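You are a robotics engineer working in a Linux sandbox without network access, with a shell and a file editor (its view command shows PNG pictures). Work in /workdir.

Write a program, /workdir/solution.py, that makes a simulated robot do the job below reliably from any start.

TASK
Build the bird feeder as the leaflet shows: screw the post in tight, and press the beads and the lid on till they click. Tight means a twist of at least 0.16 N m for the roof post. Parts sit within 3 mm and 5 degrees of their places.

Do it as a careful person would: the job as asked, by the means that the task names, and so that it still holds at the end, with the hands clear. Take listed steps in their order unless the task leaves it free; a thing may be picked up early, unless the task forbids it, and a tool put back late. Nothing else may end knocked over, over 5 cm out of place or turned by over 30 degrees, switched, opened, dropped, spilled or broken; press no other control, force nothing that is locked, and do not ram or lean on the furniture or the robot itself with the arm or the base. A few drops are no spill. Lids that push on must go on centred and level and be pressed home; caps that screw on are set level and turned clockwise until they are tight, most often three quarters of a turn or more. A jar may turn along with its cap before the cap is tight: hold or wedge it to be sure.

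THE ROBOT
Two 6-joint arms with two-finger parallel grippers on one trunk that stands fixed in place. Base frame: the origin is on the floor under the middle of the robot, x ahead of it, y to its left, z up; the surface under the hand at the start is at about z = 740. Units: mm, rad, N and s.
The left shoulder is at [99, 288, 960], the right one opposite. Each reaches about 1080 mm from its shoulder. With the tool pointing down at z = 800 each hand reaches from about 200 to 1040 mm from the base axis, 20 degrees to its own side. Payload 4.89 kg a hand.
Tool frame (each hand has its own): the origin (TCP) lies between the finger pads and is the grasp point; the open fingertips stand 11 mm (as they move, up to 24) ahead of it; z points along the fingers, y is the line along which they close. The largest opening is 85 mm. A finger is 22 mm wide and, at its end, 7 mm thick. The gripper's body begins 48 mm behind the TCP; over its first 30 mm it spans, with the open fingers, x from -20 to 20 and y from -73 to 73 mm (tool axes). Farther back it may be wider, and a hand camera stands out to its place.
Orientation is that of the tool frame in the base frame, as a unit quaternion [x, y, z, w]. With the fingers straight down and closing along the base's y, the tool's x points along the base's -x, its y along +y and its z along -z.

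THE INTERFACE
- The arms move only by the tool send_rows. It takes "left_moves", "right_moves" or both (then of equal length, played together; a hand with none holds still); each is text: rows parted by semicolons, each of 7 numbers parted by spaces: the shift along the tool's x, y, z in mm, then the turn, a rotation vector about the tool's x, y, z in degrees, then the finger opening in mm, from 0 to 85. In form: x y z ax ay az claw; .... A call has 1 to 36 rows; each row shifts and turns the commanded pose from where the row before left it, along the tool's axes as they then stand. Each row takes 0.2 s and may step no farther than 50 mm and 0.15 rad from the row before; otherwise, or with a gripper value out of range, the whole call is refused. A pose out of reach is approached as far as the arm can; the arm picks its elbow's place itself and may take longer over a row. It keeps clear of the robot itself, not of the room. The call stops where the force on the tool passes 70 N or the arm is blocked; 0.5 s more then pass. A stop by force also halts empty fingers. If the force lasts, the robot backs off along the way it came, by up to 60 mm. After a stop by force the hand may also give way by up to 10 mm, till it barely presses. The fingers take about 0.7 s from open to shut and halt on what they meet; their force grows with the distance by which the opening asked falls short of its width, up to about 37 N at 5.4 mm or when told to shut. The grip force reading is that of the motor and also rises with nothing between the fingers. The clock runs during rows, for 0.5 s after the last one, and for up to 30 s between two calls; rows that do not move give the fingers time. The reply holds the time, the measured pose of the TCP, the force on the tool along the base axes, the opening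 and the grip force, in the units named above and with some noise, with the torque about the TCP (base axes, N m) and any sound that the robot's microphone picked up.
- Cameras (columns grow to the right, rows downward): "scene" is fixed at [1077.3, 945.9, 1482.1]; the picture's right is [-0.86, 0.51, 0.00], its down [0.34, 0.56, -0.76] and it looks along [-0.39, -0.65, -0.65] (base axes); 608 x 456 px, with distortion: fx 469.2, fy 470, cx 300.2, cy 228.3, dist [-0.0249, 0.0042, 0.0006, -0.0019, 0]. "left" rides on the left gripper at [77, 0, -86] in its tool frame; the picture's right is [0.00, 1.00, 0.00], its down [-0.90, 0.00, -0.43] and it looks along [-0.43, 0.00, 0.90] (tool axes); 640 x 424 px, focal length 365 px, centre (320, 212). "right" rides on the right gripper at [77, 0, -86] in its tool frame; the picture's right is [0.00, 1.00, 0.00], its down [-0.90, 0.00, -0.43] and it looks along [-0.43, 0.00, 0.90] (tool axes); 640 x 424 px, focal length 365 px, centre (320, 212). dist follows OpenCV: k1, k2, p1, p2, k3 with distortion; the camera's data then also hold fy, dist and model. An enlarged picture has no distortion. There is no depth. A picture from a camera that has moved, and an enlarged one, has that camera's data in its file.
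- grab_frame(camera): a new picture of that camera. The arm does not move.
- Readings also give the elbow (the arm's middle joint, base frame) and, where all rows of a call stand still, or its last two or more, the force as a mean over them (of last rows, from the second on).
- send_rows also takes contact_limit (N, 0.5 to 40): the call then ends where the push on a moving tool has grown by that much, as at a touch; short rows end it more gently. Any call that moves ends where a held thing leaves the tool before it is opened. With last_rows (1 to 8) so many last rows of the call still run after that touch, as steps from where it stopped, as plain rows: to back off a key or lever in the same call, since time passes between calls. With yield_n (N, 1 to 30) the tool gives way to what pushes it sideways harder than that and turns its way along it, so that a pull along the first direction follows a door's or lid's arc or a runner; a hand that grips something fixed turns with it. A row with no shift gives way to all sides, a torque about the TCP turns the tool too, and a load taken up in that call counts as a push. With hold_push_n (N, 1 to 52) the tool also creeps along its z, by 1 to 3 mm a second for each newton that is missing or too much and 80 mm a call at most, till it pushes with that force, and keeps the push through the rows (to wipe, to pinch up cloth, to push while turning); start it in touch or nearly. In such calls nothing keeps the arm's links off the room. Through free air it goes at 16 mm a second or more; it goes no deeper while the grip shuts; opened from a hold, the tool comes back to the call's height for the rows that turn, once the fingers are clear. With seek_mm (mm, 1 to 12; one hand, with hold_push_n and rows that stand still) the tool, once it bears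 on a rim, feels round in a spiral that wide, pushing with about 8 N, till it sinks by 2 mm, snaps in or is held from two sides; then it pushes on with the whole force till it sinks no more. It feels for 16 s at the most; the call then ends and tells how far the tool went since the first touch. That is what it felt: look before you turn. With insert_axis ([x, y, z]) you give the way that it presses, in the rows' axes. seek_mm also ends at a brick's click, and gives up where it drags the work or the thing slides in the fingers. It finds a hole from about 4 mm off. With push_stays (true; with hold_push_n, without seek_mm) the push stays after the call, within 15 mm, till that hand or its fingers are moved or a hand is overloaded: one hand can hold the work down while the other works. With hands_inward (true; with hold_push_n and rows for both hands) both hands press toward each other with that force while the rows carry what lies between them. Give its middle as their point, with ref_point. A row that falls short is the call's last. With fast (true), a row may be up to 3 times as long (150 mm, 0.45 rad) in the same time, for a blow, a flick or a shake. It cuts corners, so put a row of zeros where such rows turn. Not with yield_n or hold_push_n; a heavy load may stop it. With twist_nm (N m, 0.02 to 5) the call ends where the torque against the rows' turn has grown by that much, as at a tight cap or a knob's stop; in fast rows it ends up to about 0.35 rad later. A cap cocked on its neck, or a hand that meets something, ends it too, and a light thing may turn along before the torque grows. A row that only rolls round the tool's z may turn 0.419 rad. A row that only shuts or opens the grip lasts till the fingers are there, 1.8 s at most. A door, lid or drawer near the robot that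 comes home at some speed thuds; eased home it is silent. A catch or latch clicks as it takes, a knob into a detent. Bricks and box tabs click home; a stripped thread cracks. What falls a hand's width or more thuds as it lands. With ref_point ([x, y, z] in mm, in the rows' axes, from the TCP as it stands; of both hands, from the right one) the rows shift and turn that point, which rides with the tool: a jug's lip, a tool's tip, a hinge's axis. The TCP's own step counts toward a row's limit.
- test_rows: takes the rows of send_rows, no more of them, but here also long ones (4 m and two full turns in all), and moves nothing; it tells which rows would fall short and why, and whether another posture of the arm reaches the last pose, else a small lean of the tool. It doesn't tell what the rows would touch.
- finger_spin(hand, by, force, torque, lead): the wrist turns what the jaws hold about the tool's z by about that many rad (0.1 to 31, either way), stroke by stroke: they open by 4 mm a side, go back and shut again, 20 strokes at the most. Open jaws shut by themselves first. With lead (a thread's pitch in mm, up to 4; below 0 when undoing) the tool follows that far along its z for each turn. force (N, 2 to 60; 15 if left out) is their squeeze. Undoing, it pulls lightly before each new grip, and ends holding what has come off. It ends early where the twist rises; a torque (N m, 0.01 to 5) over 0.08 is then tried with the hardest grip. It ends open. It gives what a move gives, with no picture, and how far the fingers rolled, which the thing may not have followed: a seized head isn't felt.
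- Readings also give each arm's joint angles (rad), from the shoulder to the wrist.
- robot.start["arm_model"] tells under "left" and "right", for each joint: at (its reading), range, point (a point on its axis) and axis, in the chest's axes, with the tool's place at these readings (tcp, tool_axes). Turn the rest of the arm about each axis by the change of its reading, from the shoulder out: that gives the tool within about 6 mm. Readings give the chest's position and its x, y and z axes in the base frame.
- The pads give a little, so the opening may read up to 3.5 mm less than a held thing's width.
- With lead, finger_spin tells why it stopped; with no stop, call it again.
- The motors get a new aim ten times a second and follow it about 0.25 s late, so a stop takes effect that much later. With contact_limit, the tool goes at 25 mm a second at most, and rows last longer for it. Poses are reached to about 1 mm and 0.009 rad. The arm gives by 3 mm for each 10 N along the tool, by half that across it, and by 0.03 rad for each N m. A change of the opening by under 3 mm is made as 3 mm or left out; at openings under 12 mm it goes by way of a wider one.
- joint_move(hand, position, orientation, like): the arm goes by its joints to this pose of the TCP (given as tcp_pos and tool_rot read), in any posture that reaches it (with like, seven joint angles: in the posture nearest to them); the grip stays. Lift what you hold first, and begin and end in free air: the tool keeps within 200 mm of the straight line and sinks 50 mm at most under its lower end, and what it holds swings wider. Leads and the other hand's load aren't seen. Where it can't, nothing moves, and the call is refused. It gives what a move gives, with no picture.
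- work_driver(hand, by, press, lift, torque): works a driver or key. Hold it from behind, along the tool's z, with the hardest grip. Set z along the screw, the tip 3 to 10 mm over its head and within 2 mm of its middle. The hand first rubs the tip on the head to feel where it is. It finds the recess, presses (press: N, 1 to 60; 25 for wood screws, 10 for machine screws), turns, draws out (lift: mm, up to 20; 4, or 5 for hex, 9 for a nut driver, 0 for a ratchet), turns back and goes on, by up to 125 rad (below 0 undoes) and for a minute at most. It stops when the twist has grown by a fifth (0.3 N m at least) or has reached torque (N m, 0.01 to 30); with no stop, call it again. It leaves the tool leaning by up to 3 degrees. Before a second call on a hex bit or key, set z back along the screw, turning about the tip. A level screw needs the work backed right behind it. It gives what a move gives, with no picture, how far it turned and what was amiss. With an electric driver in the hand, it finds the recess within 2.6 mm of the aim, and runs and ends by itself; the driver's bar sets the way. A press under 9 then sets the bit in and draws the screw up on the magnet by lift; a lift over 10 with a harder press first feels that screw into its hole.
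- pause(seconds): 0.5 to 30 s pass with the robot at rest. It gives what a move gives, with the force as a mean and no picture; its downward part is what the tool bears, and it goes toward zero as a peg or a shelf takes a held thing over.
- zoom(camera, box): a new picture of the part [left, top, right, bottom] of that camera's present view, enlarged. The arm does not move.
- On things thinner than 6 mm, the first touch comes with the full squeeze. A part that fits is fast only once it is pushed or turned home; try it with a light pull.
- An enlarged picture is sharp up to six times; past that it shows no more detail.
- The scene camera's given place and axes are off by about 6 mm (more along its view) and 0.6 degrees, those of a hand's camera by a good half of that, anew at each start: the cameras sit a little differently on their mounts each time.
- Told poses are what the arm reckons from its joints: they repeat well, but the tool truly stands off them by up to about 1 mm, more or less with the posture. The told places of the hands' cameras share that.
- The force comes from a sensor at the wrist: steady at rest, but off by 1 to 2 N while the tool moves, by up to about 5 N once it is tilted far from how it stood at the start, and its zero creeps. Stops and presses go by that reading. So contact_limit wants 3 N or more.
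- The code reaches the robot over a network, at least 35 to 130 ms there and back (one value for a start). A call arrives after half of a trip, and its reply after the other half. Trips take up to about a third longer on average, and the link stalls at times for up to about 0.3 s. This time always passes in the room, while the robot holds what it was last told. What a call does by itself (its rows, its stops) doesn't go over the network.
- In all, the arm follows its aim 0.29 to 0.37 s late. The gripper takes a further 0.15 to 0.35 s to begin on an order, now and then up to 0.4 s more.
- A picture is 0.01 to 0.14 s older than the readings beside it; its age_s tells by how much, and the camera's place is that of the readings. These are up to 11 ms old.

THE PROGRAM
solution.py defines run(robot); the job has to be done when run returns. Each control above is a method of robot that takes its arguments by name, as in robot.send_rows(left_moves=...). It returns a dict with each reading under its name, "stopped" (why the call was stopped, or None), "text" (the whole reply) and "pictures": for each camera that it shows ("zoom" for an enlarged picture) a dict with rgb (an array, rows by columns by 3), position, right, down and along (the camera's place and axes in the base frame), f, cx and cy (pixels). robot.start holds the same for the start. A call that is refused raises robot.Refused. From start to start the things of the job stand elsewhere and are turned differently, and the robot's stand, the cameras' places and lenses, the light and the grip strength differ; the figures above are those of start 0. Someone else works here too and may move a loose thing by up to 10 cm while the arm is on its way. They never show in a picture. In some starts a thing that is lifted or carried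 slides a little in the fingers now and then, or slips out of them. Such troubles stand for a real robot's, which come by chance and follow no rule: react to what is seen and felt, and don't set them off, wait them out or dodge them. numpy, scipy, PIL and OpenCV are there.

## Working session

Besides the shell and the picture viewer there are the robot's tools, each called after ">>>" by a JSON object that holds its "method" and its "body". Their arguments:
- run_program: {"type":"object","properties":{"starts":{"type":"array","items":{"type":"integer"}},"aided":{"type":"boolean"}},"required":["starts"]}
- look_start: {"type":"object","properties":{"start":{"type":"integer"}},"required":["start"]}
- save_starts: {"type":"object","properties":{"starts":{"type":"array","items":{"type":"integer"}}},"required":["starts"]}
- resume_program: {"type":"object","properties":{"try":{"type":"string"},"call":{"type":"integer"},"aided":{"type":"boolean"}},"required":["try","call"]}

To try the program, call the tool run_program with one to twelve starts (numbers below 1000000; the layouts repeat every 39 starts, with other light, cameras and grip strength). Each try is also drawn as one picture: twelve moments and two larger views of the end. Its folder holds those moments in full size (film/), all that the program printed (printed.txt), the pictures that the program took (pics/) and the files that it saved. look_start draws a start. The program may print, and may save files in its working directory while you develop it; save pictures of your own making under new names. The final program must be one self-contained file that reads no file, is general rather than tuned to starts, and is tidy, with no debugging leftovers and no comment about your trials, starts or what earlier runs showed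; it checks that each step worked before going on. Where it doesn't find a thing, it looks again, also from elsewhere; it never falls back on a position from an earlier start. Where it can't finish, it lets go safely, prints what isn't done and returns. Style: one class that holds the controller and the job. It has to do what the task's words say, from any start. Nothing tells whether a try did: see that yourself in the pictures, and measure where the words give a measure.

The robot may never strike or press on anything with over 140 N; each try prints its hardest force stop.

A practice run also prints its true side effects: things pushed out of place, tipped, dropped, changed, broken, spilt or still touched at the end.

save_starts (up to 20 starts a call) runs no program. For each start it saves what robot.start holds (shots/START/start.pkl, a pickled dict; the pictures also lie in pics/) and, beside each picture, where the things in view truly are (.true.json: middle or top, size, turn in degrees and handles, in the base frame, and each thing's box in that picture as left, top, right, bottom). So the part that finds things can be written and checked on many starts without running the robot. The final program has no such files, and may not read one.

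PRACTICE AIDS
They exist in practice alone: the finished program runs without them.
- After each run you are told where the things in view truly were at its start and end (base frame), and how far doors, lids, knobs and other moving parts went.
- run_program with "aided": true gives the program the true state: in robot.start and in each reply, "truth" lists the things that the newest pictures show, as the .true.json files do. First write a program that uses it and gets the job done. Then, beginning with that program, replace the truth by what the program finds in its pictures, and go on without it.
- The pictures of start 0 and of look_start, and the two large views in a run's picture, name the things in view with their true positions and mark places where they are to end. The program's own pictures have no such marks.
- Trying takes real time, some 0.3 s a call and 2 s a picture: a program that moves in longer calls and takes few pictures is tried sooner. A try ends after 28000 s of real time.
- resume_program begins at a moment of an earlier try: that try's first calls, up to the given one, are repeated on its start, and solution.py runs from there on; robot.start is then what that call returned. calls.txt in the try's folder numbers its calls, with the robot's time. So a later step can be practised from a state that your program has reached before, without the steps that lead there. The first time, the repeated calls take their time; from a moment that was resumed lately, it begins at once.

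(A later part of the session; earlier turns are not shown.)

View /workdir/tmp/a.png

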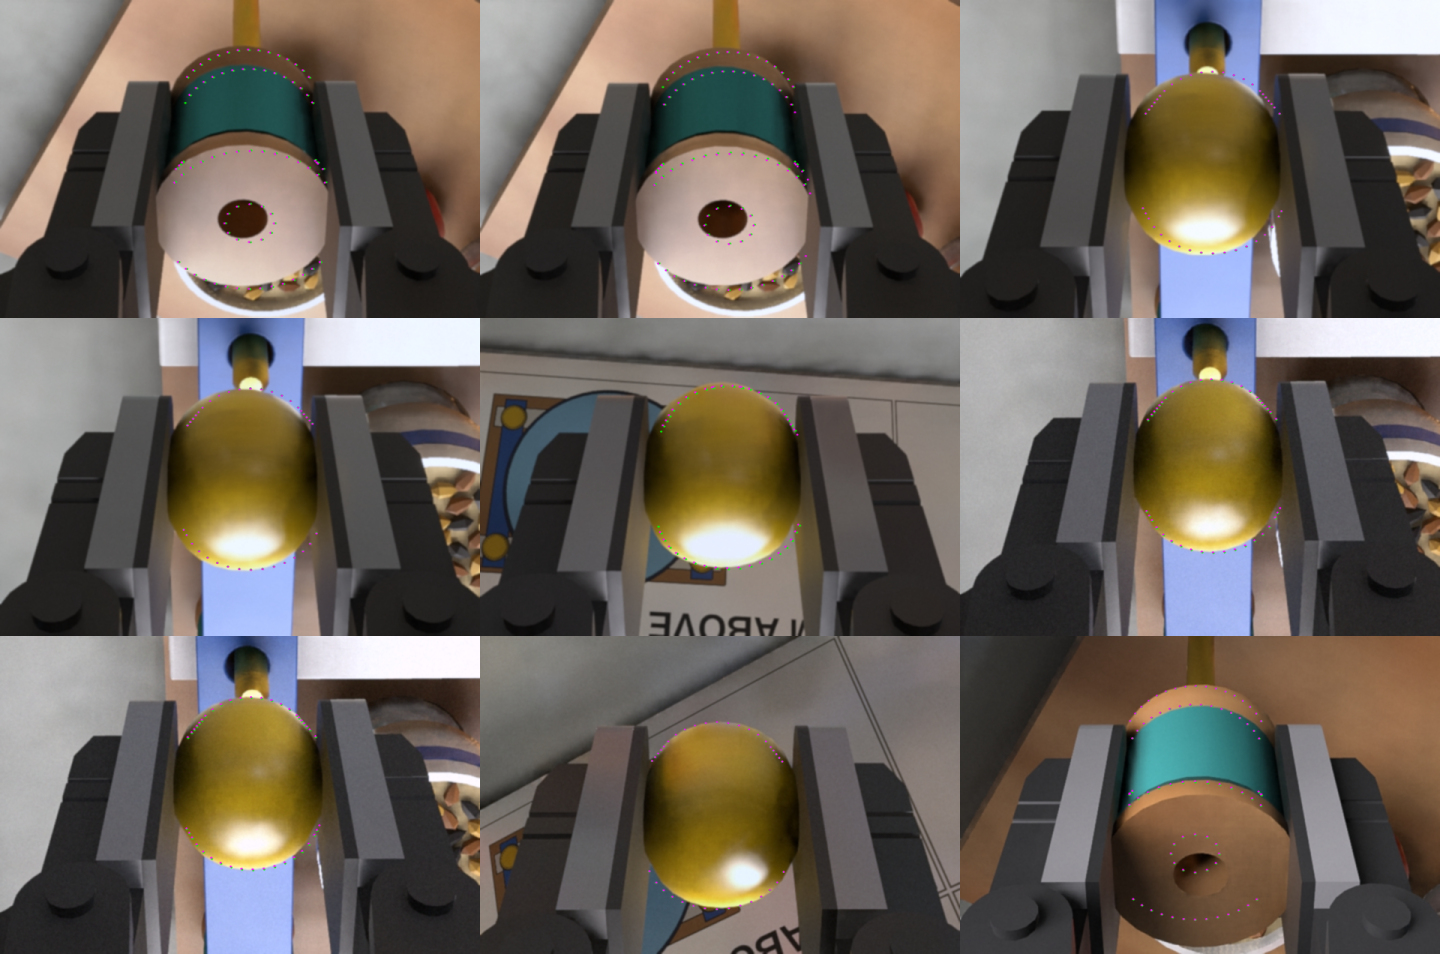

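```bash
cd /workdir; ls; wc -l src/*; cat build.py; cat src/p1_geometry.py
```

```text
build.py
dev
dump.py
mont.py
pics
runs
shots
solution.py
src
start0
tmp
      0 src/__pycache__
    342 src/p1_geometry.py
    597 src/p2_vision.py
    467 src/p3_job.py
    476 src/p4_work.py
   1882 total
import sys
s=''.join(open(f'/workdir/src/{n}.py').read() for n in ('p1_geometry','p2_vision','p3_job','p4_work'))
open('/workdir/dev/feeder.py','w').write(s)
if 'final' not in sys.argv:
    s+='''

def run(robot):
    import sys; sys.path.insert(0,'/workdir/dev')
    import harness
    harness.instrument(globals(),robot)[1]()
'''
open('/workdir/solution.py','w').write(s)
"""Builds the bird feeder: post, cups, spools, long rails, short rails, beads, lid.

Lengths are in mm. A pose is a 4 x 4 matrix in the base frame. A part's own frame has its
origin in the middle of its underside, z up, and x along its length.
"""
from functools import lru_cache
from itertools import combinations, permutations, product
from types import SimpleNamespace

import cv2
import numpy as np
from scipy.spatial import ConvexHull
from scipy.spatial.transform import Rotation

DEG = np.pi / 180
TABLE = 740.0
MIRROR = {"left": np.array([1.0, 1.0, 1.0]), "right": np.array([1.0, -1.0, 1.0])}

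# The left arm; the right one is its mirror image.
ARM_BASE = np.array([60.0, 420.0, 960.0])
UPPER_ARM, FOREARM, WRIST_SIDE, WRIST_LINK, TOOL_LENGTH = 425.0, 392.0, 134.0, 100.0, 242.0
JOINT_LOW = np.array([-2.8, -1.5, 0.3, -1.0, 0.4, -2.95])
JOINT_HIGH = np.array([2.8, 1.85, 2.75, 4.6, 2.75, 2.95])
CAMERA = np.array([[0, -0.903, -0.429, 77], [1, 0, 0, 0], [0, -0.429, 0.903, -86], [0, 0, 0, 1]])
PICTURE, FOCAL = np.array([640, 424]), 365.0

# Turned parts: (radius, height) from the foot up, and the corners that show as rings.
PROFILES = {
    "post": ([(0, 0), (16, 0), (16, 8), (10, 16), (9, 30), (12.5, 60), (14, 85), (14, 108),
              (10, 118), (10, 125), (4.7, 125), (4.7, 133), (3, 135), (0, 135)], (10,)),
    "cup": ([(0, 0), (15.5, 0), (17, 1.5), (17, 9), (14, 12), (21, 21), (23.7, 36), (23.7, 41),
             (24, 46), (21.8, 46), (0, 46)], (6, 7, 8, 9)),
    "spool": ([(0, 0), (3.6, 0), (13, 0), (13, 3), (12.2, 5), (12.2, 23), (13, 25), (13, 28),
               (3.6, 28), (0, 28)], (1, 4, 7, 8)),
    "bead": ([(0, 0), (7.3, 0), (9, 2), (11, 8), (11, 14), (9, 19), (5, 22), (0, 22)], (1,)),
    "lid": ([(0, 0), (85, 0), (85, 2.3), (83, 4), (60, 13.5), (35, 20), (12, 23), (12, 28),
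             (15, 36), (15, 45), (11, 48), (0, 48)], (6,)),
}
# The tilts in degrees at which a part may lie when it has toppled or leans on something.
RESTS = {"post": (91.3, 84, 99), "cup": (78, 180), "spool": (90,), "bead": (93, 132, 180),
         "long rail": (5, 10, 17, 90, 97), "short rail": (7, 14, 22, 90, 100),
         "lid": (8, 16, 25, 35, 44)}
BOXES = {"board": (210, 150, 18), "long rail": (202, 18, 12), "short rail": (142, 18, 12)}
TALL = ("post", "lid", "leaflet")
RAIL_HOLES = {"long rail": 85.0, "short rail": 55.0}
DOWELS = [(85.0, 55.0), (-85.0, 55.0), (-85.0, -55.0), (85.0, -55.0)]
POCKETS = [(46.5, 0.0), (-46.5, 0.0)]
BOARD_TOP, DOWEL_TOP, STUD_TOP = 18.0, 80.0, 30.0
LEAFLET_WIDTH, LEAFLET_HEIGHT, LEAFLET_SLOPE = 434.0, 266.0, np.tan(30 * DEG)

# The leaflet's steps, each with its parts' places on the board as (x, y, z, heading).
STEPS = {
    "post": [(0, 0, 18, 0)],
    "cup": [(*pocket, 11, 0) for pocket in POCKETS],
    "spool": [(*dowel, 18, 0) for dowel in DOWELS],
    "long rail": [(0, 55, 46, 0), (0, -55, 46, 0)],
    "short rail": [(85, 0, 58, np.pi / 2), (-85, 0, 58, np.pi / 2)],
    "bead": [(*dowel, 70, 0) for dowel in DOWELS],
    "lid": [(0, 0, 143, 0)],
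}
# The height over the table at which a part meets its peg or pocket, and how far above its
# final place it stops before it is screwed or pressed home.
ENTRY = {"post": (STUD_TOP, 5), "cup": (BOARD_TOP, 0), "spool": (DOWEL_TOP, 0),
         "long rail": (DOWEL_TOP, 0), "short rail": (DOWEL_TOP, 0), "bead": (DOWEL_TOP, 1.6),
         "lid": (153, 2)}
# Where the pads take a part: its width there, that height, and the lowest the fingers may go.
HOLDS = {"post": (28, 97, 84), "cup": (48, 41, 28), "spool": (26, 17, 3.5), "bead": (22, 11, 3),
         "long rail": (18, 7, 2.5), "short rail": (18, 7, 2.5), "lid": (30, 40, 25)}
LEANS = (0, 10, -10, 20, -20, 28, 35)
PLAY = 10       # the fingers open so much wider than a part
HOVER = 55      # the height from which a part is looked at before it is taken
CARRY = 40      # the height at which it is carried where nothing is in the way
TIGHT = 0.26    # N m; the task asks for at least 0.16
LEAD = 0.2      # how far the post sinks for each radian


# ---------------------------------------------------------------- poses and the arm

def frame(x=0.0, y=0.0, z=0.0, rx=0.0, ry=0.0, rz=0.0):
    """The pose with this shift and this rotation vector."""
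    pose = np.eye(4)
    pose[:3, :3] = cv2.Rodrigues(np.array([rx, ry, rz], float))[0]
    pose[:3, 3] = x, y, z
    return pose


def apply(pose, points):
    return points @ pose[:3, :3].T + pose[:3, 3]


def inverse(pose):
    return np.linalg.inv(pose)


def raised(pose, by):
    return frame(z=by) @ pose


def turn_of(pose):
    return Rotation.from_matrix(pose[:3, :3]).as_rotvec()


def distance(a, b):
    """How far apart two poses are on the plan."""
    return np.hypot(*(a[:2, 3] - b[:2, 3]))


def upright(pose):
    return pose[2, 2] > 0.7


def on_side(pose):
    return abs(pose[2, 2]) < 0.7


def unit(vectors):
    return vectors / (np.linalg.norm(vectors, axis=-1, keepdims=True) + 1e-12)


def pointing(place, yaw=0.0, lean=0.0):
    """A tool that points down and faces along yaw, its fingers leaning forward by lean."""
    return frame(*place, rz=yaw) @ frame(ry=np.pi - lean)


def between(start, end, count):
    """Poses along the straight line after start and up to end."""
    shift, turn = end[:3, 3] - start[:3, 3], turn_of(inverse(start) @ end)
    return [frame(*shift * k) @ start @ frame(0, 0, 0, *turn * k)
            for k in np.arange(1, count + 1) / count]


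def strides(start, end, step):
    """How many rows it takes from start to end, at so many mm a row."""
    change = inverse(start) @ end
    return max(np.linalg.norm(change[:3, 3]) / step, np.linalg.norm(turn_of(change)) / 0.13)


def straight(start, end, step):
    return between(start, end, int(strides(start, end, step)) + 1)


def halved(poses):
    """The poses with those half way between them."""
    return poses[:1] + [pose for pair in zip(poses, poses[1:]) for pose in between(*pair, 2)]


def joints_for(hand, tool):
    """The joint angles for a tool pose, or None where it is out of easy reach."""
    x, z, place = (tool[:3, i] * MIRROR[hand] for i in (0, 2, 3))
    wrist = place - TOOL_LENGTH * z - ARM_BASE
    radius = np.hypot(wrist[0], wrist[1])
    if radius < 1.3 * WRIST_SIDE:
        return None
    heading = np.arctan2(wrist[1], wrist[0]) + np.arcsin(WRIST_SIDE / radius)
    ahead = np.array([np.cos(heading), np.sin(heading), 0.0])
    pitch = np.arctan2(z @ ahead, -z[2])
    link = ahead * np.cos(pitch) + [0, 0, np.sin(pitch)]
    end = wrist - WRIST_LINK * link
    out, up = end @ ahead, end[2]
    bend = (out**2 + up**2 - UPPER_ARM**2 - FOREARM**2) / (2 * UPPER_ARM * FOREARM)
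    if abs(bend) > 1:
        return None
    elbow = np.arccos(bend)
    shoulder = np.arctan2(out, up) - np.arctan2(FOREARM * np.sin(elbow), UPPER_ARM + FOREARM * bend)
    swing = np.arccos(np.clip(z[0] * ahead[1] - z[1] * ahead[0], -1, 1))
    roll = np.arctan2(np.linalg.det([z, link, x]), -link @ x)
    joints = np.array([-heading, shoulder, elbow, shoulder + elbow + pitch, swing, roll])
    return joints if np.all((joints > JOINT_LOW) & (joints < JOINT_HIGH)) else None


def arm_at(hand, joints):
    """The tool pose at these joint angles, and points along the forearm and the wrist."""
    heading, shoulder, elbow, wrist, swing, roll = joints * [-1, 1, 1, 1, 1, 1]
    ahead = np.array([np.cos(heading), np.sin(heading), 0.0])
    side, up = np.array([-ahead[1], ahead[0], 0.0]), np.array([0.0, 0.0, 1.0])
    slope, pitch = shoulder + elbow, wrist - shoulder - elbow
    middle = ARM_BASE + UPPER_ARM * (np.sin(shoulder) * ahead + np.cos(shoulder) * up)
    end = middle + FOREARM * (np.sin(slope) * ahead + np.cos(slope) * up)
    link = np.cos(pitch) * ahead + np.sin(pitch) * up
    centre = end - WRIST_SIDE * side + WRIST_LINK * link
    z = np.sin(swing) * (np.sin(pitch) * ahead - np.cos(pitch) * up) - np.cos(swing) * side
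    x = np.sin(roll) * np.cross(z, link) - np.cos(roll) * link
    x, z, place = np.array([x, z, centre + TOOL_LENGTH * z]) * MIRROR[hand]
    tool = np.eye(4)
    tool[:3] = np.column_stack([x, np.cross(z, x), z, place])
    spine = [(middle + end) / 2, (middle + 3 * end) / 4, end, end - WRIST_SIDE / 2 * side,
             end - WRIST_SIDE * side, centre]
    return tool, np.array(spine) * MIRROR[hand]


def by_joints(hand, start, end):
    """Poses after start and up to end on the way along which all joints turn evenly."""
    first, last = joints_for(hand, start), joints_for(hand, end)
    count = int(strides(start, end, 40)) + 1
    while True:
        poses = [arm_at(hand, joints)[0] for joints in np.linspace(first, last, count + 1)]
        worst = max(strides(*pair, 45) for pair in zip(poses, poses[1:]))
        if worst <= 1:
            return poses[1:]
        count = int(count * worst) + 1


def within_reach(hand, tool, inward):
    """The pose drawn toward the arm's base by inward mm, or by as many more as it takes."""
    toward = unit((ARM_BASE * MIRROR[hand] - tool[:3, 3]) * [1, 1, 0])
    for by in range(inward, inward + 300, 20):
        if joints_for(hand, frame(*toward * by) @ tool) is not None:
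            return frame(*toward * by) @ tool
    return None


# ---------------------------------------------------------------- shapes

def block(xs, ys, zs):
    return np.array(list(product(xs, ys, zs)), float)


def turned(profile, x=0.0, y=0.0, sides=12):
    angles = np.arange(sides) * 2 * np.pi / sides
    return np.array([(x + r * np.cos(a), y + r * np.sin(a), z) for r, z in profile for a in angles])


def fingertip(opening):
    """How far the fingertips stand ahead of the TCP."""
    return np.sqrt(57.15**2 - (opening / 2 - 5.1) ** 2) - 32.85


@lru_cache(None)
def pieces(kind, opening=0):
    """A thing, or the gripper at some opening, as the corners of convex pieces."""
    if kind == "gripper":
        half, tip = opening / 2, fingertip(opening)
        pad = [(half, tip), (half + 7, tip), (half + 14, tip - 38), (half, tip - 38)]
        links = [(half, tip - 38), (half + 14, tip - 32), (half + 32, tip - 48),
                 (62 + opening / 8, -62), (62 + opening / 8, -90), (8, -90)]
        fingers = [np.array([(x, side * y, z) for y, z in shape for x in (-width, width)])
                   for shape, width in ((pad, 11), (links, 20)) for side in (1, -1)]
        return fingers + [block((-20, 20), (-38, 38), (-100, -48)),
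                          block((-52, -30), (-14, 14), (-122, -87)),
                          block((64, 102), (-22, 22), (-118, -78)),
                          turned([(40, -200), (40, -100)])]
    if kind == "leaflet":
        back, half = LEAFLET_HEIGHT * LEAFLET_SLOPE, LEAFLET_WIDTH / 2
        return [np.array([(x, y, z) for y in (-half, half)
                          for x, z in ((0, 0), (back, LEAFLET_HEIGHT), (back + 20, 0))])]
    if kind in BOXES:
        length, width, height = BOXES[kind]
        found = [block((-length / 2, length / 2), (-width / 2, width / 2), (0, height))]
        if kind == "board":
            found += [turned([(3.2, BOARD_TOP), (3.2, DOWEL_TOP)], *dowel, 6) for dowel in DOWELS]
        return found
    profile = PROFILES[kind][0]
    cuts = {"post": (1, 4, 9, 12), "lid": (1, 6, 10)}.get(kind, (1, len(profile) - 2))
    return [turned(profile[a:b + 1], sides=24 if kind == "lid" else 12)
            for a, b in zip(cuts, cuts[1:])]


def height_of(kind):
    return BOXES[kind][2] if kind in BOXES else PROFILES[kind][0][-1][1]


def middle_of(kind, pose):
    return apply(pose, np.array([0, 0, height_of(kind) / 2]))


def size_of(kind):
    return np.ptp(np.vstack(pieces(kind)), axis=0).max()


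def lowest(kind, pose):
    """How high over the table a thing's lowest point is."""
    return apply(pose, np.vstack(pieces(kind)))[:, 2].min() - TABLE


def resting(kind, spot, tilt=0.0, heading=0.0, level=0.0):
    """A part with its middle over spot and its top tilted towards heading, lying on a level.
    From 90 degrees on, a rail stands on its long edge."""
    on_edge = 90 * (kind in BOXES and tilt >= 90)
    turn = frame(ry=(tilt - on_edge) * DEG) @ frame(rx=on_edge * DEG)
    pose = frame(*spot[:2], rz=heading) @ turn @ frame(z=-height_of(kind) / 2)
    return raised(pose, level - lowest(kind, pose))


def faces(corners):
    """The outward planes (normal, offset) round a convex piece."""
    return np.unique(ConvexHull(corners).equations.round(5), axis=0)


@lru_cache(None)
def hulls(kind, opening=0):
    return [faces(piece) for piece in pieces(kind, opening)]


@lru_cache(None)
def skin(kind, opening=0):
    """Points spread over the surface of a thing or of the gripper."""
    found = []
    for piece in pieces(kind, opening):
        points = [piece]
        for triangle in piece[ConvexHull(piece).simplices]:
            n = int(np.ptp(triangle, axis=0).max() / 6) + 1
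            points.append([np.array([i, j, n - i - j]) @ triangle / n
                           for i in range(n + 1) for j in range(n + 1 - i)])
        points = np.vstack(points)
        cell = np.clip(np.ptp(piece, axis=0).max() / 7, 5, 12)
        found.append(points[np.unique(np.floor(points / cell), axis=0, return_index=True)[1]])
    return np.vstack(found)


def columns(kind, pose):
    """A thing's pieces drawn down to the table: what is clear of them may rise straight up."""
    found = []
    for piece in pieces(kind):
        corners = apply(pose, piece)
        corners = np.vstack([corners, corners * [1, 1, 0] + [0, 0, TABLE - 50]])
        found.append((corners.min(0), corners.max(0), faces(corners)))
    return found


def gaps(points, obstacles, within):
    """The distances from the points to those obstacles that come within so many mm of them."""
    low, high = points.min(0) - within, points.max(0) + within
    found = [within]
    for first, last, planes in obstacles:
        if (first < high).all() and (last > low).all():
            near = points[((points > first - within) & (points < last + within)).all(1)]
            if len(near):
                found.append(min((near @ planes[:, :3].T + planes[:, 3]).max(1).min(), within))
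    return np.array(found)


def shaded(points, eye, solids, margin):
    """Which of the points lie behind one of the convex solids, grown by margin."""
    hidden = np.zeros(len(points), bool)
    for planes in solids:
        at_eye = planes[:, :3] @ eye + planes[:, 3] - margin
        change = (points - eye) @ planes[:, :3].T + 1e-9
        crossing = -at_eye / change
        enters = np.where(change < 0, crossing, 0).max(1)
        leaves = np.where(change > 0, crossing, 1).min(1)
        hidden |= np.maximum(enters, 0) < np.minimum(leaves, 1)
    return hiddenwc: src/__pycache__: Is a directory
```

```bash
cd /workdir; cat src/p2_vision.py
```

```text
# ---------------------------------------------------------------- pictures

# Hue (degrees) and saturation of each part, once the table has been balanced to grey.
COLOURS = {"post": (-20, 13, 0.4, 1), "bead": (39, 68, 0.4, 1), "board": (14, 39, 0.14, 0.7),
           "spool": (14, 42, 0.12, 0.7), "cup": (20, 48, 0.15, 0.7), "lid": (180, 215, 0.1, 0.65),
           "short rail": (210, 240, 0.25, 1), "long rail": (-60, 300, 0, 0.2),
           "thread": (160, 195, 0.35, 1)}
# The colour by which a part shows however it lies, and the other parts that have it too.
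MARKS = {"cup": ("short rail", "short rail", "lid"), "spool": ("thread",),
         "short rail": ("short rail", "cup", "lid"), "long rail": ("long rail", "cup", "lid")}
# The least score (see judge) at which a thing counts as seen.
GOOD_FIT = {"board": 0.42, "post": 0.4, "cup": 0.32, "spool": 0.36, "long rail": 0.46,
            "short rail": 0.42, "bead": 0.36, "lid": 0.4}


def white_balance(rgb):
    """The colour of the pale surfaces in a picture."""
    pixels = cv2.blur(rgb, (5, 5)).reshape(-1, 3) + 1.0
    bright = pixels.max(1)
    pale = pixels[(pixels.min(1) > 0.75 * bright) & (bright > 80) & (bright < 245)]
    return np.median(pale / pale.mean(1, keepdims=True), 0) if len(pale) > 500 else np.ones(3)


def make_view(picture, tool, opening, white, mount):
    """A picture with its camera's pose and what the searches below need of it."""
    told = np.eye(4)
    axes = np.column_stack([picture["right"], picture["down"], picture["along"]])
    told[:3] = np.column_stack([Rotation.from_matrix(axes).as_matrix(), picture["position"]])
    rgb = cv2.GaussianBlur((picture["rgb"] / white).astype(np.float32), (0, 0), 0.8)
    hue, saturation, _ = cv2.split(cv2.cvtColor(rgb / 255, cv2.COLOR_RGB2HSV))
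    view = SimpleNamespace(rgb=rgb, hue=(hue + 60) % 360 - 60, saturation=saturation, slopes={},
                           told=told, told_focal=picture["f"], tool=tool, opening=int(opening),
                           centre=np.array([picture["cx"], picture["cy"]]) - 0.5)
    return remount(view, mount)


def remount(view, mount):
    """The view with its camera's shift, turn and focal length corrected."""
    camera = view.told @ frame(*mount[:6])
    return SimpleNamespace(**{**vars(view), "camera": camera, "eye": camera[:3, 3],
                              "focal": view.told_focal * (1 + mount[6])})


def imagined_view(tool, opening):
    """What the hand's camera would take in from this tool pose."""
    camera = tool @ CAMERA
    return SimpleNamespace(camera=camera, eye=camera[:3, 3], focal=FOCAL, centre=PICTURE / 2,
                           tool=tool, opening=int(opening))


def project(view, points):
    local = (points - view.eye) @ view.camera[:3, :3]
    return view.centre + view.focal * local[..., :2] / np.maximum(local[..., 2:], 1)


def sight(view, pixels):
    flat = (np.asarray(pixels, float) - view.centre) / view.focal
    return np.concatenate([flat, np.ones_like(flat[..., :1])], -1) @ view.camera[:3, :3].T


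def on_level(view, pixels, height):
    """Where the pixels lie if they show something this high over the table."""
    rays = sight(view, pixels)
    return view.eye + rays * (TABLE + height - view.eye[2]) / np.minimum(rays[..., 2:], -0.05)


def pixel_size(view, point):
    return max((point - view.eye) @ view.camera[:3, 2], 20) / view.focal


def sample(image, pixels):
    grid = pixels.astype(np.float32)
    return cv2.remap(image, grid[..., 0], grid[..., 1], cv2.INTER_LINEAR,
                     borderMode=cv2.BORDER_REPLICATE)


def visible(view, points, others):
    """Which points are in the picture and behind neither the fingers nor the other things."""
    pixels = project(view, points)
    seen = ((pixels > 4) & (pixels < PICTURE - 5)).all(1)
    solids = [(view.tool, hulls("gripper", view.opening)[:5])]
    for pose, planes in solids + [(other.pose, hulls(other.kind)) for other in others]:
        if seen.any():
            back = inverse(pose)
            seen[seen] = ~shaded(apply(back, points[seen]), apply(back, view.eye), planes, 1.5)
    return seen


def behind(thing, point, eye):
    """Whether a point lies in a thing or, as seen from eye, behind it."""
    back = inverse(thing.pose)
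    solids = hulls(thing.kind)[:1 if thing.kind == "board" else None]
    return shaded(apply(back, point[None]), apply(back, eye), solids, 3)[0]


def among(thing, things):
    return any(thing is other for other in things)


def coloured(view, kind):
    first, last, least, most = COLOURS[kind]
    return ((view.hue >= first) & (view.hue <= last) & (view.saturation >= least)
            & (view.saturation <= most) & (view.rgb.max(2) > 30))


# ---------------------------------------------------------------- outlines and how they fit

def ring(x, y, z, radius, count):
    angles = np.arange(count) * 2 * np.pi / count
    out = np.column_stack([np.cos(angles), np.sin(angles), 0 * angles])
    return np.hstack([[x, y, z] + radius * out, np.cross([0, 0, 1], out)])


def edge(start, end, count):
    start, end = np.array(start, float), np.array(end, float)
    points = start + np.outer((np.arange(count) + 0.5) / count, end - start)
    return np.hstack([points, np.tile(unit(end - start), (count, 1))])


def turned_outline(profile, rings, eye):
    """The rings and the silhouette of a turned shape as seen from eye."""
    profile = np.array(profile, float)
    steps = np.diff(profile, axis=0)
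    normals = unit(steps[:, ::-1] * [1, -1])
    spacing = np.sqrt(profile.max()) / 3
    lines = []
    for i, (radius, z) in enumerate(profile[1:-1], 1):
        circle = ring(0, 0, z, radius, int(np.clip(2 * np.pi * radius / spacing, 12, 90)))
        towards = (eye - circle[:, :3])
        local = np.column_stack([(towards[:, :2] * circle[:, :2]).sum(1) / radius, towards[:, 2]])
        below, above = local @ normals[i - 1] > 0, local @ normals[i] > 0
        lines.append(circle[below | above if i in rings else below ^ above])
    reach, bearing = np.hypot(*eye[:2]) + 1e-6, np.arctan2(eye[1], eye[0])
    for start, step, normal in zip(profile, steps, normals):
        level = normal[0] * start[0] - normal[1] * (eye[2] - start[1])
        if abs(level) < abs(normal[0]) * reach:
            for angle in bearing + np.array([1, -1]) * np.arccos(level / (normal[0] * reach)):
                ends = [(r * np.cos(angle), r * np.sin(angle), z) for r, z in (start, start + step)]
                lines.append(edge(*ends, int(np.hypot(*step) / spacing) + 1))
    lines = np.vstack(lines)
    rays = lines[:, None, :3] + unit(eye - lines[:, None, :3]) * np.geomspace(1, 150, 40)[:, None]
    body = np.interp(rays[..., 2], profile[:, 1], profile[:, 0], 0, 0)
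    return lines[~(np.hypot(rays[..., 0], rays[..., 1]) < body - 0.15).any(1)]


def outline(kind, eye):
    """Points and directions, a row each, along the edges that a thing shows from eye."""
    if kind in PROFILES:
        return turned_outline(*PROFILES[kind], eye)
    if kind == "leaflet":
        sheet = pieces(kind)[0][[0, 1, 4, 3]]
        return np.vstack([edge(sheet[i], sheet[(i + 1) % 4], 40) for i in range(4)])
    length, width, height = BOXES[kind]
    half, middle = np.array(BOXES[kind]) / 2, np.array([0, 0, height / 2])
    facing = np.sign(eye - middle) * (np.abs(eye - middle) > half)
    lines = []
    for first, second in combinations(block((-1, 1), (-1, 1), (-1, 1)), 2):
        if (first != second).sum() == 1 and ((first == second) & (first == facing)).any():
            count = int(np.clip(np.abs(first - second) @ half / 1.5, 0, 28))
            lines.append(edge(middle + first * half, middle + second * half, count))
    if kind != "board":
        lines += [ring(x * RAIL_HOLES[kind], 0, height * (facing[2] > 0), 4, 20)
                  for x in (1, -1) if facing[2]]
        return np.vstack(lines)
    lines += [ring(*pocket, height, 18, 24) for pocket in POCKETS]
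    for dowel in DOWELS:
        side = unit(np.cross([0, 0, 1], eye - [*dowel, 0])) * 3
        lines += [edge([*dowel, low] + s, [*dowel, high] + s, 6) for s in (side, -side)
                  for low, high in ((height + 3, DOWEL_TOP - 10), (DOWEL_TOP - 8, DOWEL_TOP - 2))]
        lines.append(ring(*dowel, DOWEL_TOP, 1.8, 12))
    return np.vstack(lines)


def lines_in(view, kind, pose, others):
    """The part of a thing's outline that the view shows, and how large a share that is.
    The board's outline includes what is fitted to it."""
    lines = outline(kind, apply(inverse(pose), view.eye))
    riders = [other for other in others if kind == "board" and other.seat is not None]
    others = [other for other in others if not among(other, riders)]
    riders = [SimpleNamespace(kind=rider.kind, seat=rider.seat, pose=pose @ rider.seat)
              for rider in riders]
    seen = visible(view, apply(pose, lines[:, :3]), others + riders)
    for rider in riders:
        more = outline(rider.kind, apply(inverse(rider.pose), view.eye))
        more = more[::len(more) // 40 + 1]
        rest = others + [other for other in riders if other is not rider]
        seen = np.r_[seen, visible(view, apply(rider.pose, more[:, :3]), rest)]
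        more = np.hstack([apply(rider.seat, more[:, :3]), more[:, 3:] @ rider.seat[:3, :3].T])
        lines = np.vstack([lines, more])
    return lines[seen], seen.mean()


def trace(view, lines, poses):
    """The pixels of the lines and their normals in the picture, for one pose or many."""
    turns, shifts = np.swapaxes(poses[..., :3, :3], -1, -2), poses[..., None, :3, 3]
    pixels = project(view, lines[:, :3] @ turns + shifts)
    along = unit(project(view, (lines[:, :3] + 0.1 * lines[:, 3:]) @ turns + shifts) - pixels)
    return pixels, along[..., ::-1] * [1, -1]


def support(view, lines, poses, blur=1.0):
    """For each pose, how well (0 to 1) the picture's edges run along the lines."""
    if blur not in view.slopes:
        smooth = cv2.GaussianBlur(np.log(view.rgb + 15), (0, 0), 0.7 * blur)
        gx, gy = (cv2.Sobel(smooth, -1, *order, scale=blur / 8) for order in ((1, 0), (0, 1)))
        view.slopes[blur] = np.dstack([(g * h).sum(2) for g, h in ((gx, gx), (gx, gy), (gy, gy))])
    pixels, normals = trace(view, lines, poses)
    xx, xy, yy = np.moveaxis(sample(view.slopes[blur], pixels), -1, 0)
    nx, ny = np.moveaxis(normals, -1, 0)
    across = np.maximum(xx * nx * nx + 2 * xy * nx * ny + yy * ny * ny, 0)
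    along = np.sqrt(np.maximum(xx + yy - across, 0))
    strength = np.maximum(np.sqrt(across) - 2 * along, 0)
    return (strength / (strength + along + 0.02)).mean(-1)


def nearest_edges(view, lines, pose, reach):
    """The strongest edge across each line, within reach pixels."""
    pixels, normals = trace(view, lines, pose)
    steps = np.arange(-reach - 1, reach + 1.1, 0.5)
    probes = pixels[:, None] + steps[:, None] * normals[:, None]
    sideways = normals[:, None, ::-1] * [1, -1]
    profile = sum(sample(view.rgb, probes + k * sideways) for k in (-1, 0, 1)) / 3
    slope, steps = np.linalg.norm(profile[:, 2:] - profile[:, :-2], axis=2), steps[1:-1]
    best = (slope * (1 - 0.5 * (steps / reach) ** 2))[:, 1:-1].argmax(1) + 1
    before, peak, after = (slope[np.arange(len(best)), best + k] for k in (-1, 0, 1))
    offset = steps[best] + 0.25 * (before - after) / np.minimum(before - 2 * peak + after, -1e-6)
    good = (peak >= before) & (peak >= after) & (peak > 4)
    return lines[good, :3], (pixels + offset[:, None] * normals)[good], normals[good]


def shifted(pose, pivot, change):
    """The pose after a shift and a turn that are given in the pivot's frame."""
    return pivot @ frame(*change) @ inverse(pivot) @ pose


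def sweep(views, kind, pose, pivot, spread, others, branches=1):
    """The best pose on ever finer grids that start out as wide as spread. Of the first grid,
    so many of the best poses are followed up."""
    shown = [(view, lines_in(view, kind, pose, others)[0]) for view in views]
    shown = [(view, lines[::len(lines) // 150 + 1]) for view, lines in shown if len(lines) >= 12]
    if not shown:
        return pose
    ends = np.array([shifted(pose, pivot, change) for change in np.diag(spread)])
    shifts = np.hstack([trace(*pair, ends)[0] - trace(*pair, pose)[0] for pair in shown])
    width, step = np.percentile(np.linalg.norm(shifts, axis=2), 80, axis=1), 1.0
    while np.prod(2 * np.round(width / step) + 1) > 800 * branches:
        step *= 1.2
    counts = np.round(width / step).astype(int)
    cells = np.array(list(product(*(range(-n, n + 1) for n in counts))))
    grid = cells / np.maximum(counts, 1)
    changes = np.tile(np.eye(4), (len(grid), 1, 1))
    changes[:, :3, 3] = (grid * spread)[:, :3]
    changes[:, :3, :3] = Rotation.from_rotvec((grid * spread)[:, 3:]).as_matrix()
    poses = pivot @ changes @ inverse(pivot) @ pose
    scores = sum(support(*pair, poses, float(np.round(step))) for pair in shown)
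    scores *= 1 - 0.04 * (grid**2).sum(1)
    if step < 1.5:
        return poses[scores.argmax()]
    found, finer = [], spread * np.minimum(1.5 * step / (width + 1e-9), 1)
    for _ in range(branches):
        best = scores.argmax()
        scores[np.abs(cells - cells[best]).max(1) < 3] = 0
        found.append(sweep(views, kind, poses[best], pivot, finer, others))
    if branches == 1:
        return found[0]
    return max(found, key=lambda place: judge(views[0], kind, place, others)[1])


def refine(views, kind, pose, pivot, doubt, others, reaches=(3, 2), mount=None):
    """Fits a thing's outline to the views. doubt gives the freedom of each of the pose's six
    numbers and, with mount, that of the camera's seven too. Returns both."""
    doubt = np.array(doubt, float)
    free = np.flatnonzero(doubt)

    def unpack(values):
        change = np.zeros(len(doubt))
        change[free] = values * doubt[free]
        moved = views if mount is None else [remount(view, mount + change[6:]) for view in views]
        return shifted(pose, pivot, change[:6]), moved, change[6:]

    def misses(values):
        place, moved, _ = unpack(values)
        return np.concatenate([((project(view, apply(place, points)) - pixels) * normals).sum(1)
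                               for view, (points, pixels, normals) in zip(moved, edges)])

    values = np.zeros(len(free))
    for reach in reaches:
        place, moved, _ = unpack(values)
        shown = [lines_in(view, kind, place, others)[0] for view in moved]
        edges = [nearest_edges(view, lines, place, reach) if len(lines) else
                 (np.zeros((0, 3)), np.zeros((0, 2)), np.zeros((0, 2)))
                 for view, lines in zip(moved, shown)]
        for _ in range(5):
            miss = misses(values)
            slopes = np.column_stack([misses(values + nudge) - miss
                                      for nudge in 1e-4 * np.eye(len(free))]) / 1e-4
            weighted = slopes.T * 0.3 / (1 + (4 * miss / reach) ** 2)
            values = values - np.linalg.solve(weighted @ slopes + np.eye(len(free)),
< truncated lines 301-320 >
...er in others if other.kind != "board"])]
    tint = 1.0
    if len(spots) > 3:
        u, v = project(view, spots).round().astype(int).T
        tint = min(coloured(view, kind)[v, u].mean() / 0.5, 1)
    return share, support(view, lines, pose[None])[0] * (1 - colour * (1 - tint))


def locate(view, kind, pose, slack, others):
    """The pose of a thing that rests within slack mm of where it is thought to be."""
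    swivel = min(slack / 70, 0.15) if kind in BOXES or on_side(pose) else 0
    found = []
    for turn in (0, np.pi) if kind == "post" and on_side(pose) else (0,):
        pivot = frame(*middle_of(kind, pose))
        place = sweep([view], kind, shifted(pose, pivot, [0, 0, 0, 0, 0, turn]), pivot,
                      np.array([slack, slack, 0, 0, 0, swivel]), others)
        pivot = frame(*middle_of(kind, place))
        found.append(refine([view], kind, place, pivot, [4, 4, 0, 0, 0, swivel], others)[0])
    return max(found, key=lambda place: judge(view, kind, place, others)[1])


def locate_held(view, kind, pose, grip):
    """The pose of a held part that may have slid between the fingers or swung round the grip.
    One picture tells little of depth, so that changes only where the part is seen to have slid."""
    along = apply(inverse(grip), view.eye)
    pivot = grip @ frame(ry=np.arctan2(along[0], along[2]))
    swing = 0.05 * (kind != "bead")
    tilt, reaches = (0.03, (10, 6, 3, 2)) if kind == "post" else (0.005, (5, 3, 2))
    doubt = np.array([2, 0.5, 2, tilt, swing, tilt])
    swept = sweep([view], kind, pose, pivot, np.array([9, 0, 9, 0, 4 * swing, 0]), [], 3)
    fits = [refine([view], kind, start, pivot, doubt * [1, 1, deep, 1, 1, 1], [], reaches)[0]
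            for start, deep in ((pose, 0), (pose, 1), (swept, 1))]
    slid = abs(apply(inverse(pivot) @ fits[0] @ inverse(pose), grip[:3, 3])[0]) > 0.9
    scores = np.array([judge(view, kind, fit, [])[1] for fit in fits])
    best = np.argmax(scores + [-0.1 if slid else 0.2, 0.06, 0])
    return fits[best] if scores[best] > GOOD_FIT[kind] else None


# ---------------------------------------------------------------- finding things

def patches(view, kind, height, least):
    """The patches of a part's colour, as (middle, heading, length, width, border) at a height."""
    mask = cv2.morphologyEx(coloured(view, kind).astype(np.uint8), cv2.MORPH_OPEN,
                            np.ones((7, 7) if kind == "board" else (3, 3)))
    for contour in cv2.findContours(mask, cv2.RETR_LIST, cv2.CHAIN_APPROX_NONE)[0]:
        border = on_level(view, contour[:, 0], height)[:, :2].astype(np.float32)
        if cv2.contourArea(border) > least and cv2.contourArea(contour, True) < 0:
            middle, size, angle = cv2.minAreaRect(border)
            heading = (angle + 90 * (size[1] > size[0])) * DEG
            yield np.array(middle), heading, max(size), min(size), border


def peaks(image, size, least):
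    rows, cols = np.nonzero((image > least) & (image >= cv2.dilate(image, np.ones((size, size)))))
    order = np.argsort(-image[rows, cols])[:80]
    return np.column_stack([cols, rows])[order]


def guesses(view):
    """Rough (kind, poses, slack) of what in a view looks like a part on the table."""
    def flat(middle, heading=0.0):
        return frame(middle[0], middle[1], TABLE, rz=heading)

    for middle, heading, length, width, _ in patches(view, "board", 18, 14000):
        if length < 290 and width < 220:
            yield "board", [flat(middle, heading + turn) for turn in (0, np.pi / 2)], 35
    for middle, _, length, _, _ in patches(view, "lid", 10, 5000):
        if length < 210:
            yield "lid", [flat(middle)], 45
    for middle, heading, length, _, border in patches(view, "post", 14, 600):
        if length < 400:
            foot = border[np.linalg.norm(border - view.eye[:2], axis=1).argmin()]
            standing = flat(foot + 16 * unit(middle - foot))
            yield "post", [standing, resting("post", middle, RESTS["post"][0], heading)], 15
    for middle, heading, length, width, _ in patches(view, "short rail", 10, 1200):
        if length < 165 and width < 40:
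            along = np.array([np.cos(heading), np.sin(heading)]) * (142 - length) / 2
            yield "short rail", [flat(middle + k * along, heading) for k in (1, -1)], 7
    for middle, _, length, width, _ in patches(view, "bead", 11, 130):
        if length < 48 and width < 32:
            yield "bead", [flat(middle)], 5
    scale = pixel_size(view, on_level(view, view.centre, 20))
    grey = np.log(view.rgb.max(2) + 15)
    size = int(8 / scale) * 2 + 1
    dark = cv2.morphologyEx(grey, cv2.MORPH_BLACKHAT, np.ones((size, size)))
    seeds = cv2.GaussianBlur(np.minimum(dark, 0.4) * coloured(view, "cup"), (0, 0), 11 / scale)
    for pixel in peaks(seeds, 2 * size + 1, 0.07)[:8]:
        yield "cup", [flat(on_level(view, pixel, 44))], 10
    spots = peaks(cv2.GaussianBlur(dark, (0, 0), 2 / scale), size, 0.25)
    holes = []
    for pixel in spots:
        for kind, height in (("spool", 28), ("long rail", 12)):
            place = on_level(view, pixel, height)
            around = project(view, ring(*place, 7.5, 12)[:, :3])[None]
            if ((sample(grey, around) > grey[pixel[1], pixel[0]] + 0.2).mean() > 0.9
                    and sample(coloured(view, kind).astype(np.float32), around).mean() > 0.55):
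                if kind == "spool":
                    yield kind, [flat(place)], 4
                else:
                    holes.append(place)
    for a, b in combinations(holes, 2):
        if abs(np.linalg.norm(b - a) - 2 * RAIL_HOLES["long rail"]) < 8:
            yield "long rail", [flat((a + b) / 2, np.arctan2(*(b - a)[1::-1]))], 3


def silhouette(view, solids, margin):
    """The pixels of the convex solids, each given by its corners, and so many more round them."""
    mask = np.zeros(PICTURE[::-1], np.uint8)
    for corners in solids:
        hull = cv2.convexHull(np.clip(project(view, corners), -5000, 5000).astype(np.int32))
        cv2.fillConvexPoly(mask, hull, 1)
    return cv2.dilate(mask, np.ones((2 * int(margin) + 1,) * 2)) > 0


def strays(view, kind, others):
    """The pixels that have a part's colour and belong to none of the other things."""
    colour, *alike = MARKS.get(kind, (kind,))
    scale = pixel_size(view, on_level(view, view.centre, 20))
    mask = coloured(view, colour)
    if kind == "long rail":
        grey = view.rgb.mean(2)
        weights, field = (mask * grey**4).astype(np.float32), (int(100 / scale),) * 2
        mask &= grey * cv2.blur(weights, field) > 1.06 * cv2.blur(weights * grey, field)
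    solids = [apply(view.tool, piece) for piece in pieces("gripper", view.opening)[:5]]
    solids += [apply(other.pose, piece) for other in others for piece in pieces(other.kind)
               if other.kind in (kind, "leaflet", *alike)]
    return mask & ~silhouette(view, solids, 3 / scale + 1)


def clues(view, kind, others):
    """Points that may belong to a part of this kind, however it lies."""
    mask = strays(view, kind, others).astype(np.uint8)
    thin = int(5 / pixel_size(view, on_level(view, view.centre, 20))) * (kind != "cup")
    mask = cv2.morphologyEx(mask, cv2.MORPH_OPEN, np.ones((thin + 1, thin + 1)))
    mask = cv2.morphologyEx(mask, cv2.MORPH_CLOSE, np.ones((7, 7)))
    _, _, stats, centres = cv2.connectedComponentsWithStats(mask)
    points = on_level(view, centres[1:], 20)
    least = 30 if kind == "cup" else 5 * size_of(kind) / (1 + (size_of(kind) < 30))
    return [point for point, area in zip(points, stats[1:, cv2.CC_STAT_AREA])
            if area * pixel_size(view, point) ** 2 > least]


def rough_poses(views, kind, point, levels, others):
    """The poses in which a part may lie near point on one of the levels."""
    size, rays = size_of(kind), []
    for view in views:
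        near = [clue for clue in clues(view, kind, others)
                if np.linalg.norm(np.cross(clue - point, unit(clue - view.eye))) < 25 + size / 3]
        nearest = min(near or [point], key=lambda clue: np.linalg.norm(clue - point))
        rays.append((view, project(view, nearest)))
    for level, tilt in product(levels, (0, *RESTS[kind])):
        reversible = tilt % 90 == 0 and kind != "post"
        count = 1 if tilt % 180 == 0 and kind in PROFILES else 9 if reversible else 18
        for heading in np.arange(count) * 20 * DEG:
            height = middle_of(kind, resting(kind, point, tilt, heading, level))[2] - TABLE
            spot = np.mean([on_level(*ray, height) for ray in rays], axis=0)
            pose = resting(kind, spot, tilt, heading, level)
            slack = min(size / 2, 30)
            yield sweep(views, kind, pose, frame(*middle_of(kind, pose)),
                        np.array([slack, slack, 0, 0, 0, 0.17 * (count > 1)]), others)


def identify(views, kind, poses, others):
    """(score, pose) of the best fit to the views that one of the rough poses leads to."""
    def rate(pose):
        shares, scores = np.array([judge(view, kind, pose, others, 0) for view in views]).T
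        return shares @ scores / max(shares.sum(), 0.4 * len(views))

    fits = []
    for pose in sorted(poses, key=rate)[-10:]:
        free = 0.1 * (abs(pose[2, 2]) < 0.999)
        turning = kind in BOXES or free > 0
        lengthwise = pose[:3, 0 if kind in BOXES else 2]
        for slide in ((size_of(kind) / 4, 0), (6, 6)):
            pivot = frame(*middle_of(kind, pose), rz=np.arctan2(lengthwise[1], lengthwise[0]))
            pose = sweep(views, kind, pose, pivot, np.array([*slide, 0, 0, 0, 0]), others)
            doubt = [3, 3, 25 * free, free * (kind in BOXES), free, 0.1 * turning]
            pose = refine(views, kind, pose, pivot, doubt, others, (10, 6, 3, 2))[0]
            fits.append((rate(pose) - 0.2 * free, raised(pose, max(-lowest(kind, pose), 0))))
    return max(fits, key=lambda fit: fit[0])


def landmarks(view):
    """The rays to a view's SIFT features, and their descriptors."""
    grey = cv2.equalizeHist(np.clip(view.rgb.mean(2), 0, 255).astype(np.uint8))
    points, descriptors = cv2.SIFT_create(1500, contrastThreshold=0.02).detectAndCompute(grey, None)
    return unit(sight(view, np.array([point.pt for point in points]).reshape(-1, 2))), descriptors


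def triangulate(first, second):
    """The points in space that two views both show."""
    (rays, marks), (other_rays, other_marks) = first.landmarks, second.landmarks
    base = second.eye - first.eye
    if min(len(rays), len(other_rays)) < 2 or np.linalg.norm(base) < 50:
        return np.zeros((0, 3))
    pairs = [(best.queryIdx, best.trainIdx)
             for best, next_best in cv2.BFMatcher().knnMatch(marks, other_marks, 2)
             if best.distance < 0.8 * next_best.distance]
    i, j = np.array(pairs, int).reshape(-1, 2).T
    normals = np.cross(rays[i], other_rays[j])
    sines = np.linalg.norm(normals, axis=1) + 1e-9
    lengths = (np.cross(base, other_rays[j]) * normals).sum(1) / sines**2
    good = (sines > 0.12) & (np.abs(normals @ base) / sines < 6) & (lengths > 150)
    return (first.eye + lengths[:, None] * rays[i])[good]


def fit_leaflet(cloud, views):
    """The leaflet's pose from points in space, and the share of its width that they cover."""
    height = cloud[:, 2] - TABLE
    cloud = cloud[(height > 30) & (height < LEAFLET_HEIGHT)]
    setback = (cloud[:, 2] - TABLE) * LEAFLET_SLOPE
    best = np.zeros(len(cloud), bool), 0.0, 0.0
    for heading in np.arange(0, 360) * DEG if len(cloud) else ():
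        depth = cloud[:, :2] @ [np.cos(heading), np.sin(heading)] - setback
        ordered = np.sort(depth)
        start = ordered[(np.searchsorted(ordered, ordered + 10) - np.arange(len(depth))).argmax()]
        on_sheet = (depth >= start) & (depth < start + 10)
        if on_sheet.sum() > best[0].sum():
            best = on_sheet, heading, start + 5
    on_sheet, heading, depth = best
    if on_sheet.sum() < 25 or np.std(cloud[on_sheet, 2]) < 20:
        return None, 0.0
    left, right = np.percentile(cloud[on_sheet, :2] @ [-np.sin(heading), np.cos(heading)], [2, 98])
    pose = frame(rz=heading) @ frame(depth, (left + right) / 2, TABLE)
    slack = max(LEAFLET_WIDTH - (right - left), 30) / 2
    poses = np.array([pose @ frame(y=y) for y in np.arange(-slack, slack, 2)])
    shown = [(view, lines_in(view, "leaflet", pose, [])[0]) for view in views]
    scores = sum((support(view, lines, poses, 3.0) * len(lines) for view, lines in shown
                  if len(lines)), np.zeros(len(poses)))
    return poses[scores.argmax()], (right - left) / LEAFLET_WIDTH


# ---------------------------------------------------------------- grasps

def grasps(kind, leans):
    """(cost, tool pose in the part's frame) of the ways to hold a part, the handiest first."""
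    width, height, floor = HOLDS[kind]
    offsets = {"long rail": (0, 25, -25, 42, -42, 55, -55), "short rail": (0, 18, -18, 32, -32),
               "post": (0,)}
    found = []
    for lean, offset in product(np.array(leans) * DEG, offsets.get(kind, (0, 5, -5))):
        depth = (height - floor - 11 * abs(np.sin(lean))) / np.cos(lean)
        hold = pointing((offset, 0, height), 0, lean) @ frame(z=max(depth, -2) - fingertip(width))
        found.append((2 * lean**2 + abs(lean) + abs(offset) / (80 if kind in BOXES else 3), hold))
    return sorted(found, key=lambda grasp: grasp[0])


def side_grasps(kind, slants):
    """The same for a turned part that is to lie on its side before or after. The tool slants
    this far from the part's axis, either way round."""
    width, length = HOLDS[kind][0], height_of(kind)
    height = {"post": HOLDS["post"][1], "cup": 30}.get(kind, length / 2)
    found = []
    for slant, side in product(np.array(slants) * DEG, (1, -1)):
        sine, cosine, spare = np.sin(slant), abs(np.cos(slant)), 1 + 1.5 * abs(np.cos(2 * slant))
        standing = height if slant < np.pi / 2 else length - height
        depth = min((min(width / 2, 22) - spare - 11 * cosine) / sine,
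                    (standing - spare - 11 * sine) / max(cosine, 0.01) if cosine > 0.55 else 20)
        if depth > 2:
            hold = pointing((0, 0, height), 0, side * slant) @ frame(z=depth - fingertip(width))
            found.append((abs(slant - slants[0] * DEG) + 0.5 * (side < 0), hold))
    return sorted(found, key=lambda grasp: grasp[0])


def end_grasps(kind):
    """The same for a short turned part on its side, taken from end to end."""
    length = height_of(kind)
    if length > 50:
        return []
    ahead = frame(z=min(HOLDS[kind][0] / 2, 17) - 3 - fingertip(length))
    return [(3, frame(z=length / 2) @ frame(ry=np.pi / 2) @ frame(rz=turn) @ ahead)
            for turn in (np.pi / 2, -np.pi / 2)]


def like_poses(kind, pose):
    """The poses that look the same as this one and leave the fingers' line level."""
    count = 24 if kind in PROFILES and not on_side(pose) else 2
    return [pose @ frame(rz=2 * np.pi * k / count) for k in range(count)]
```

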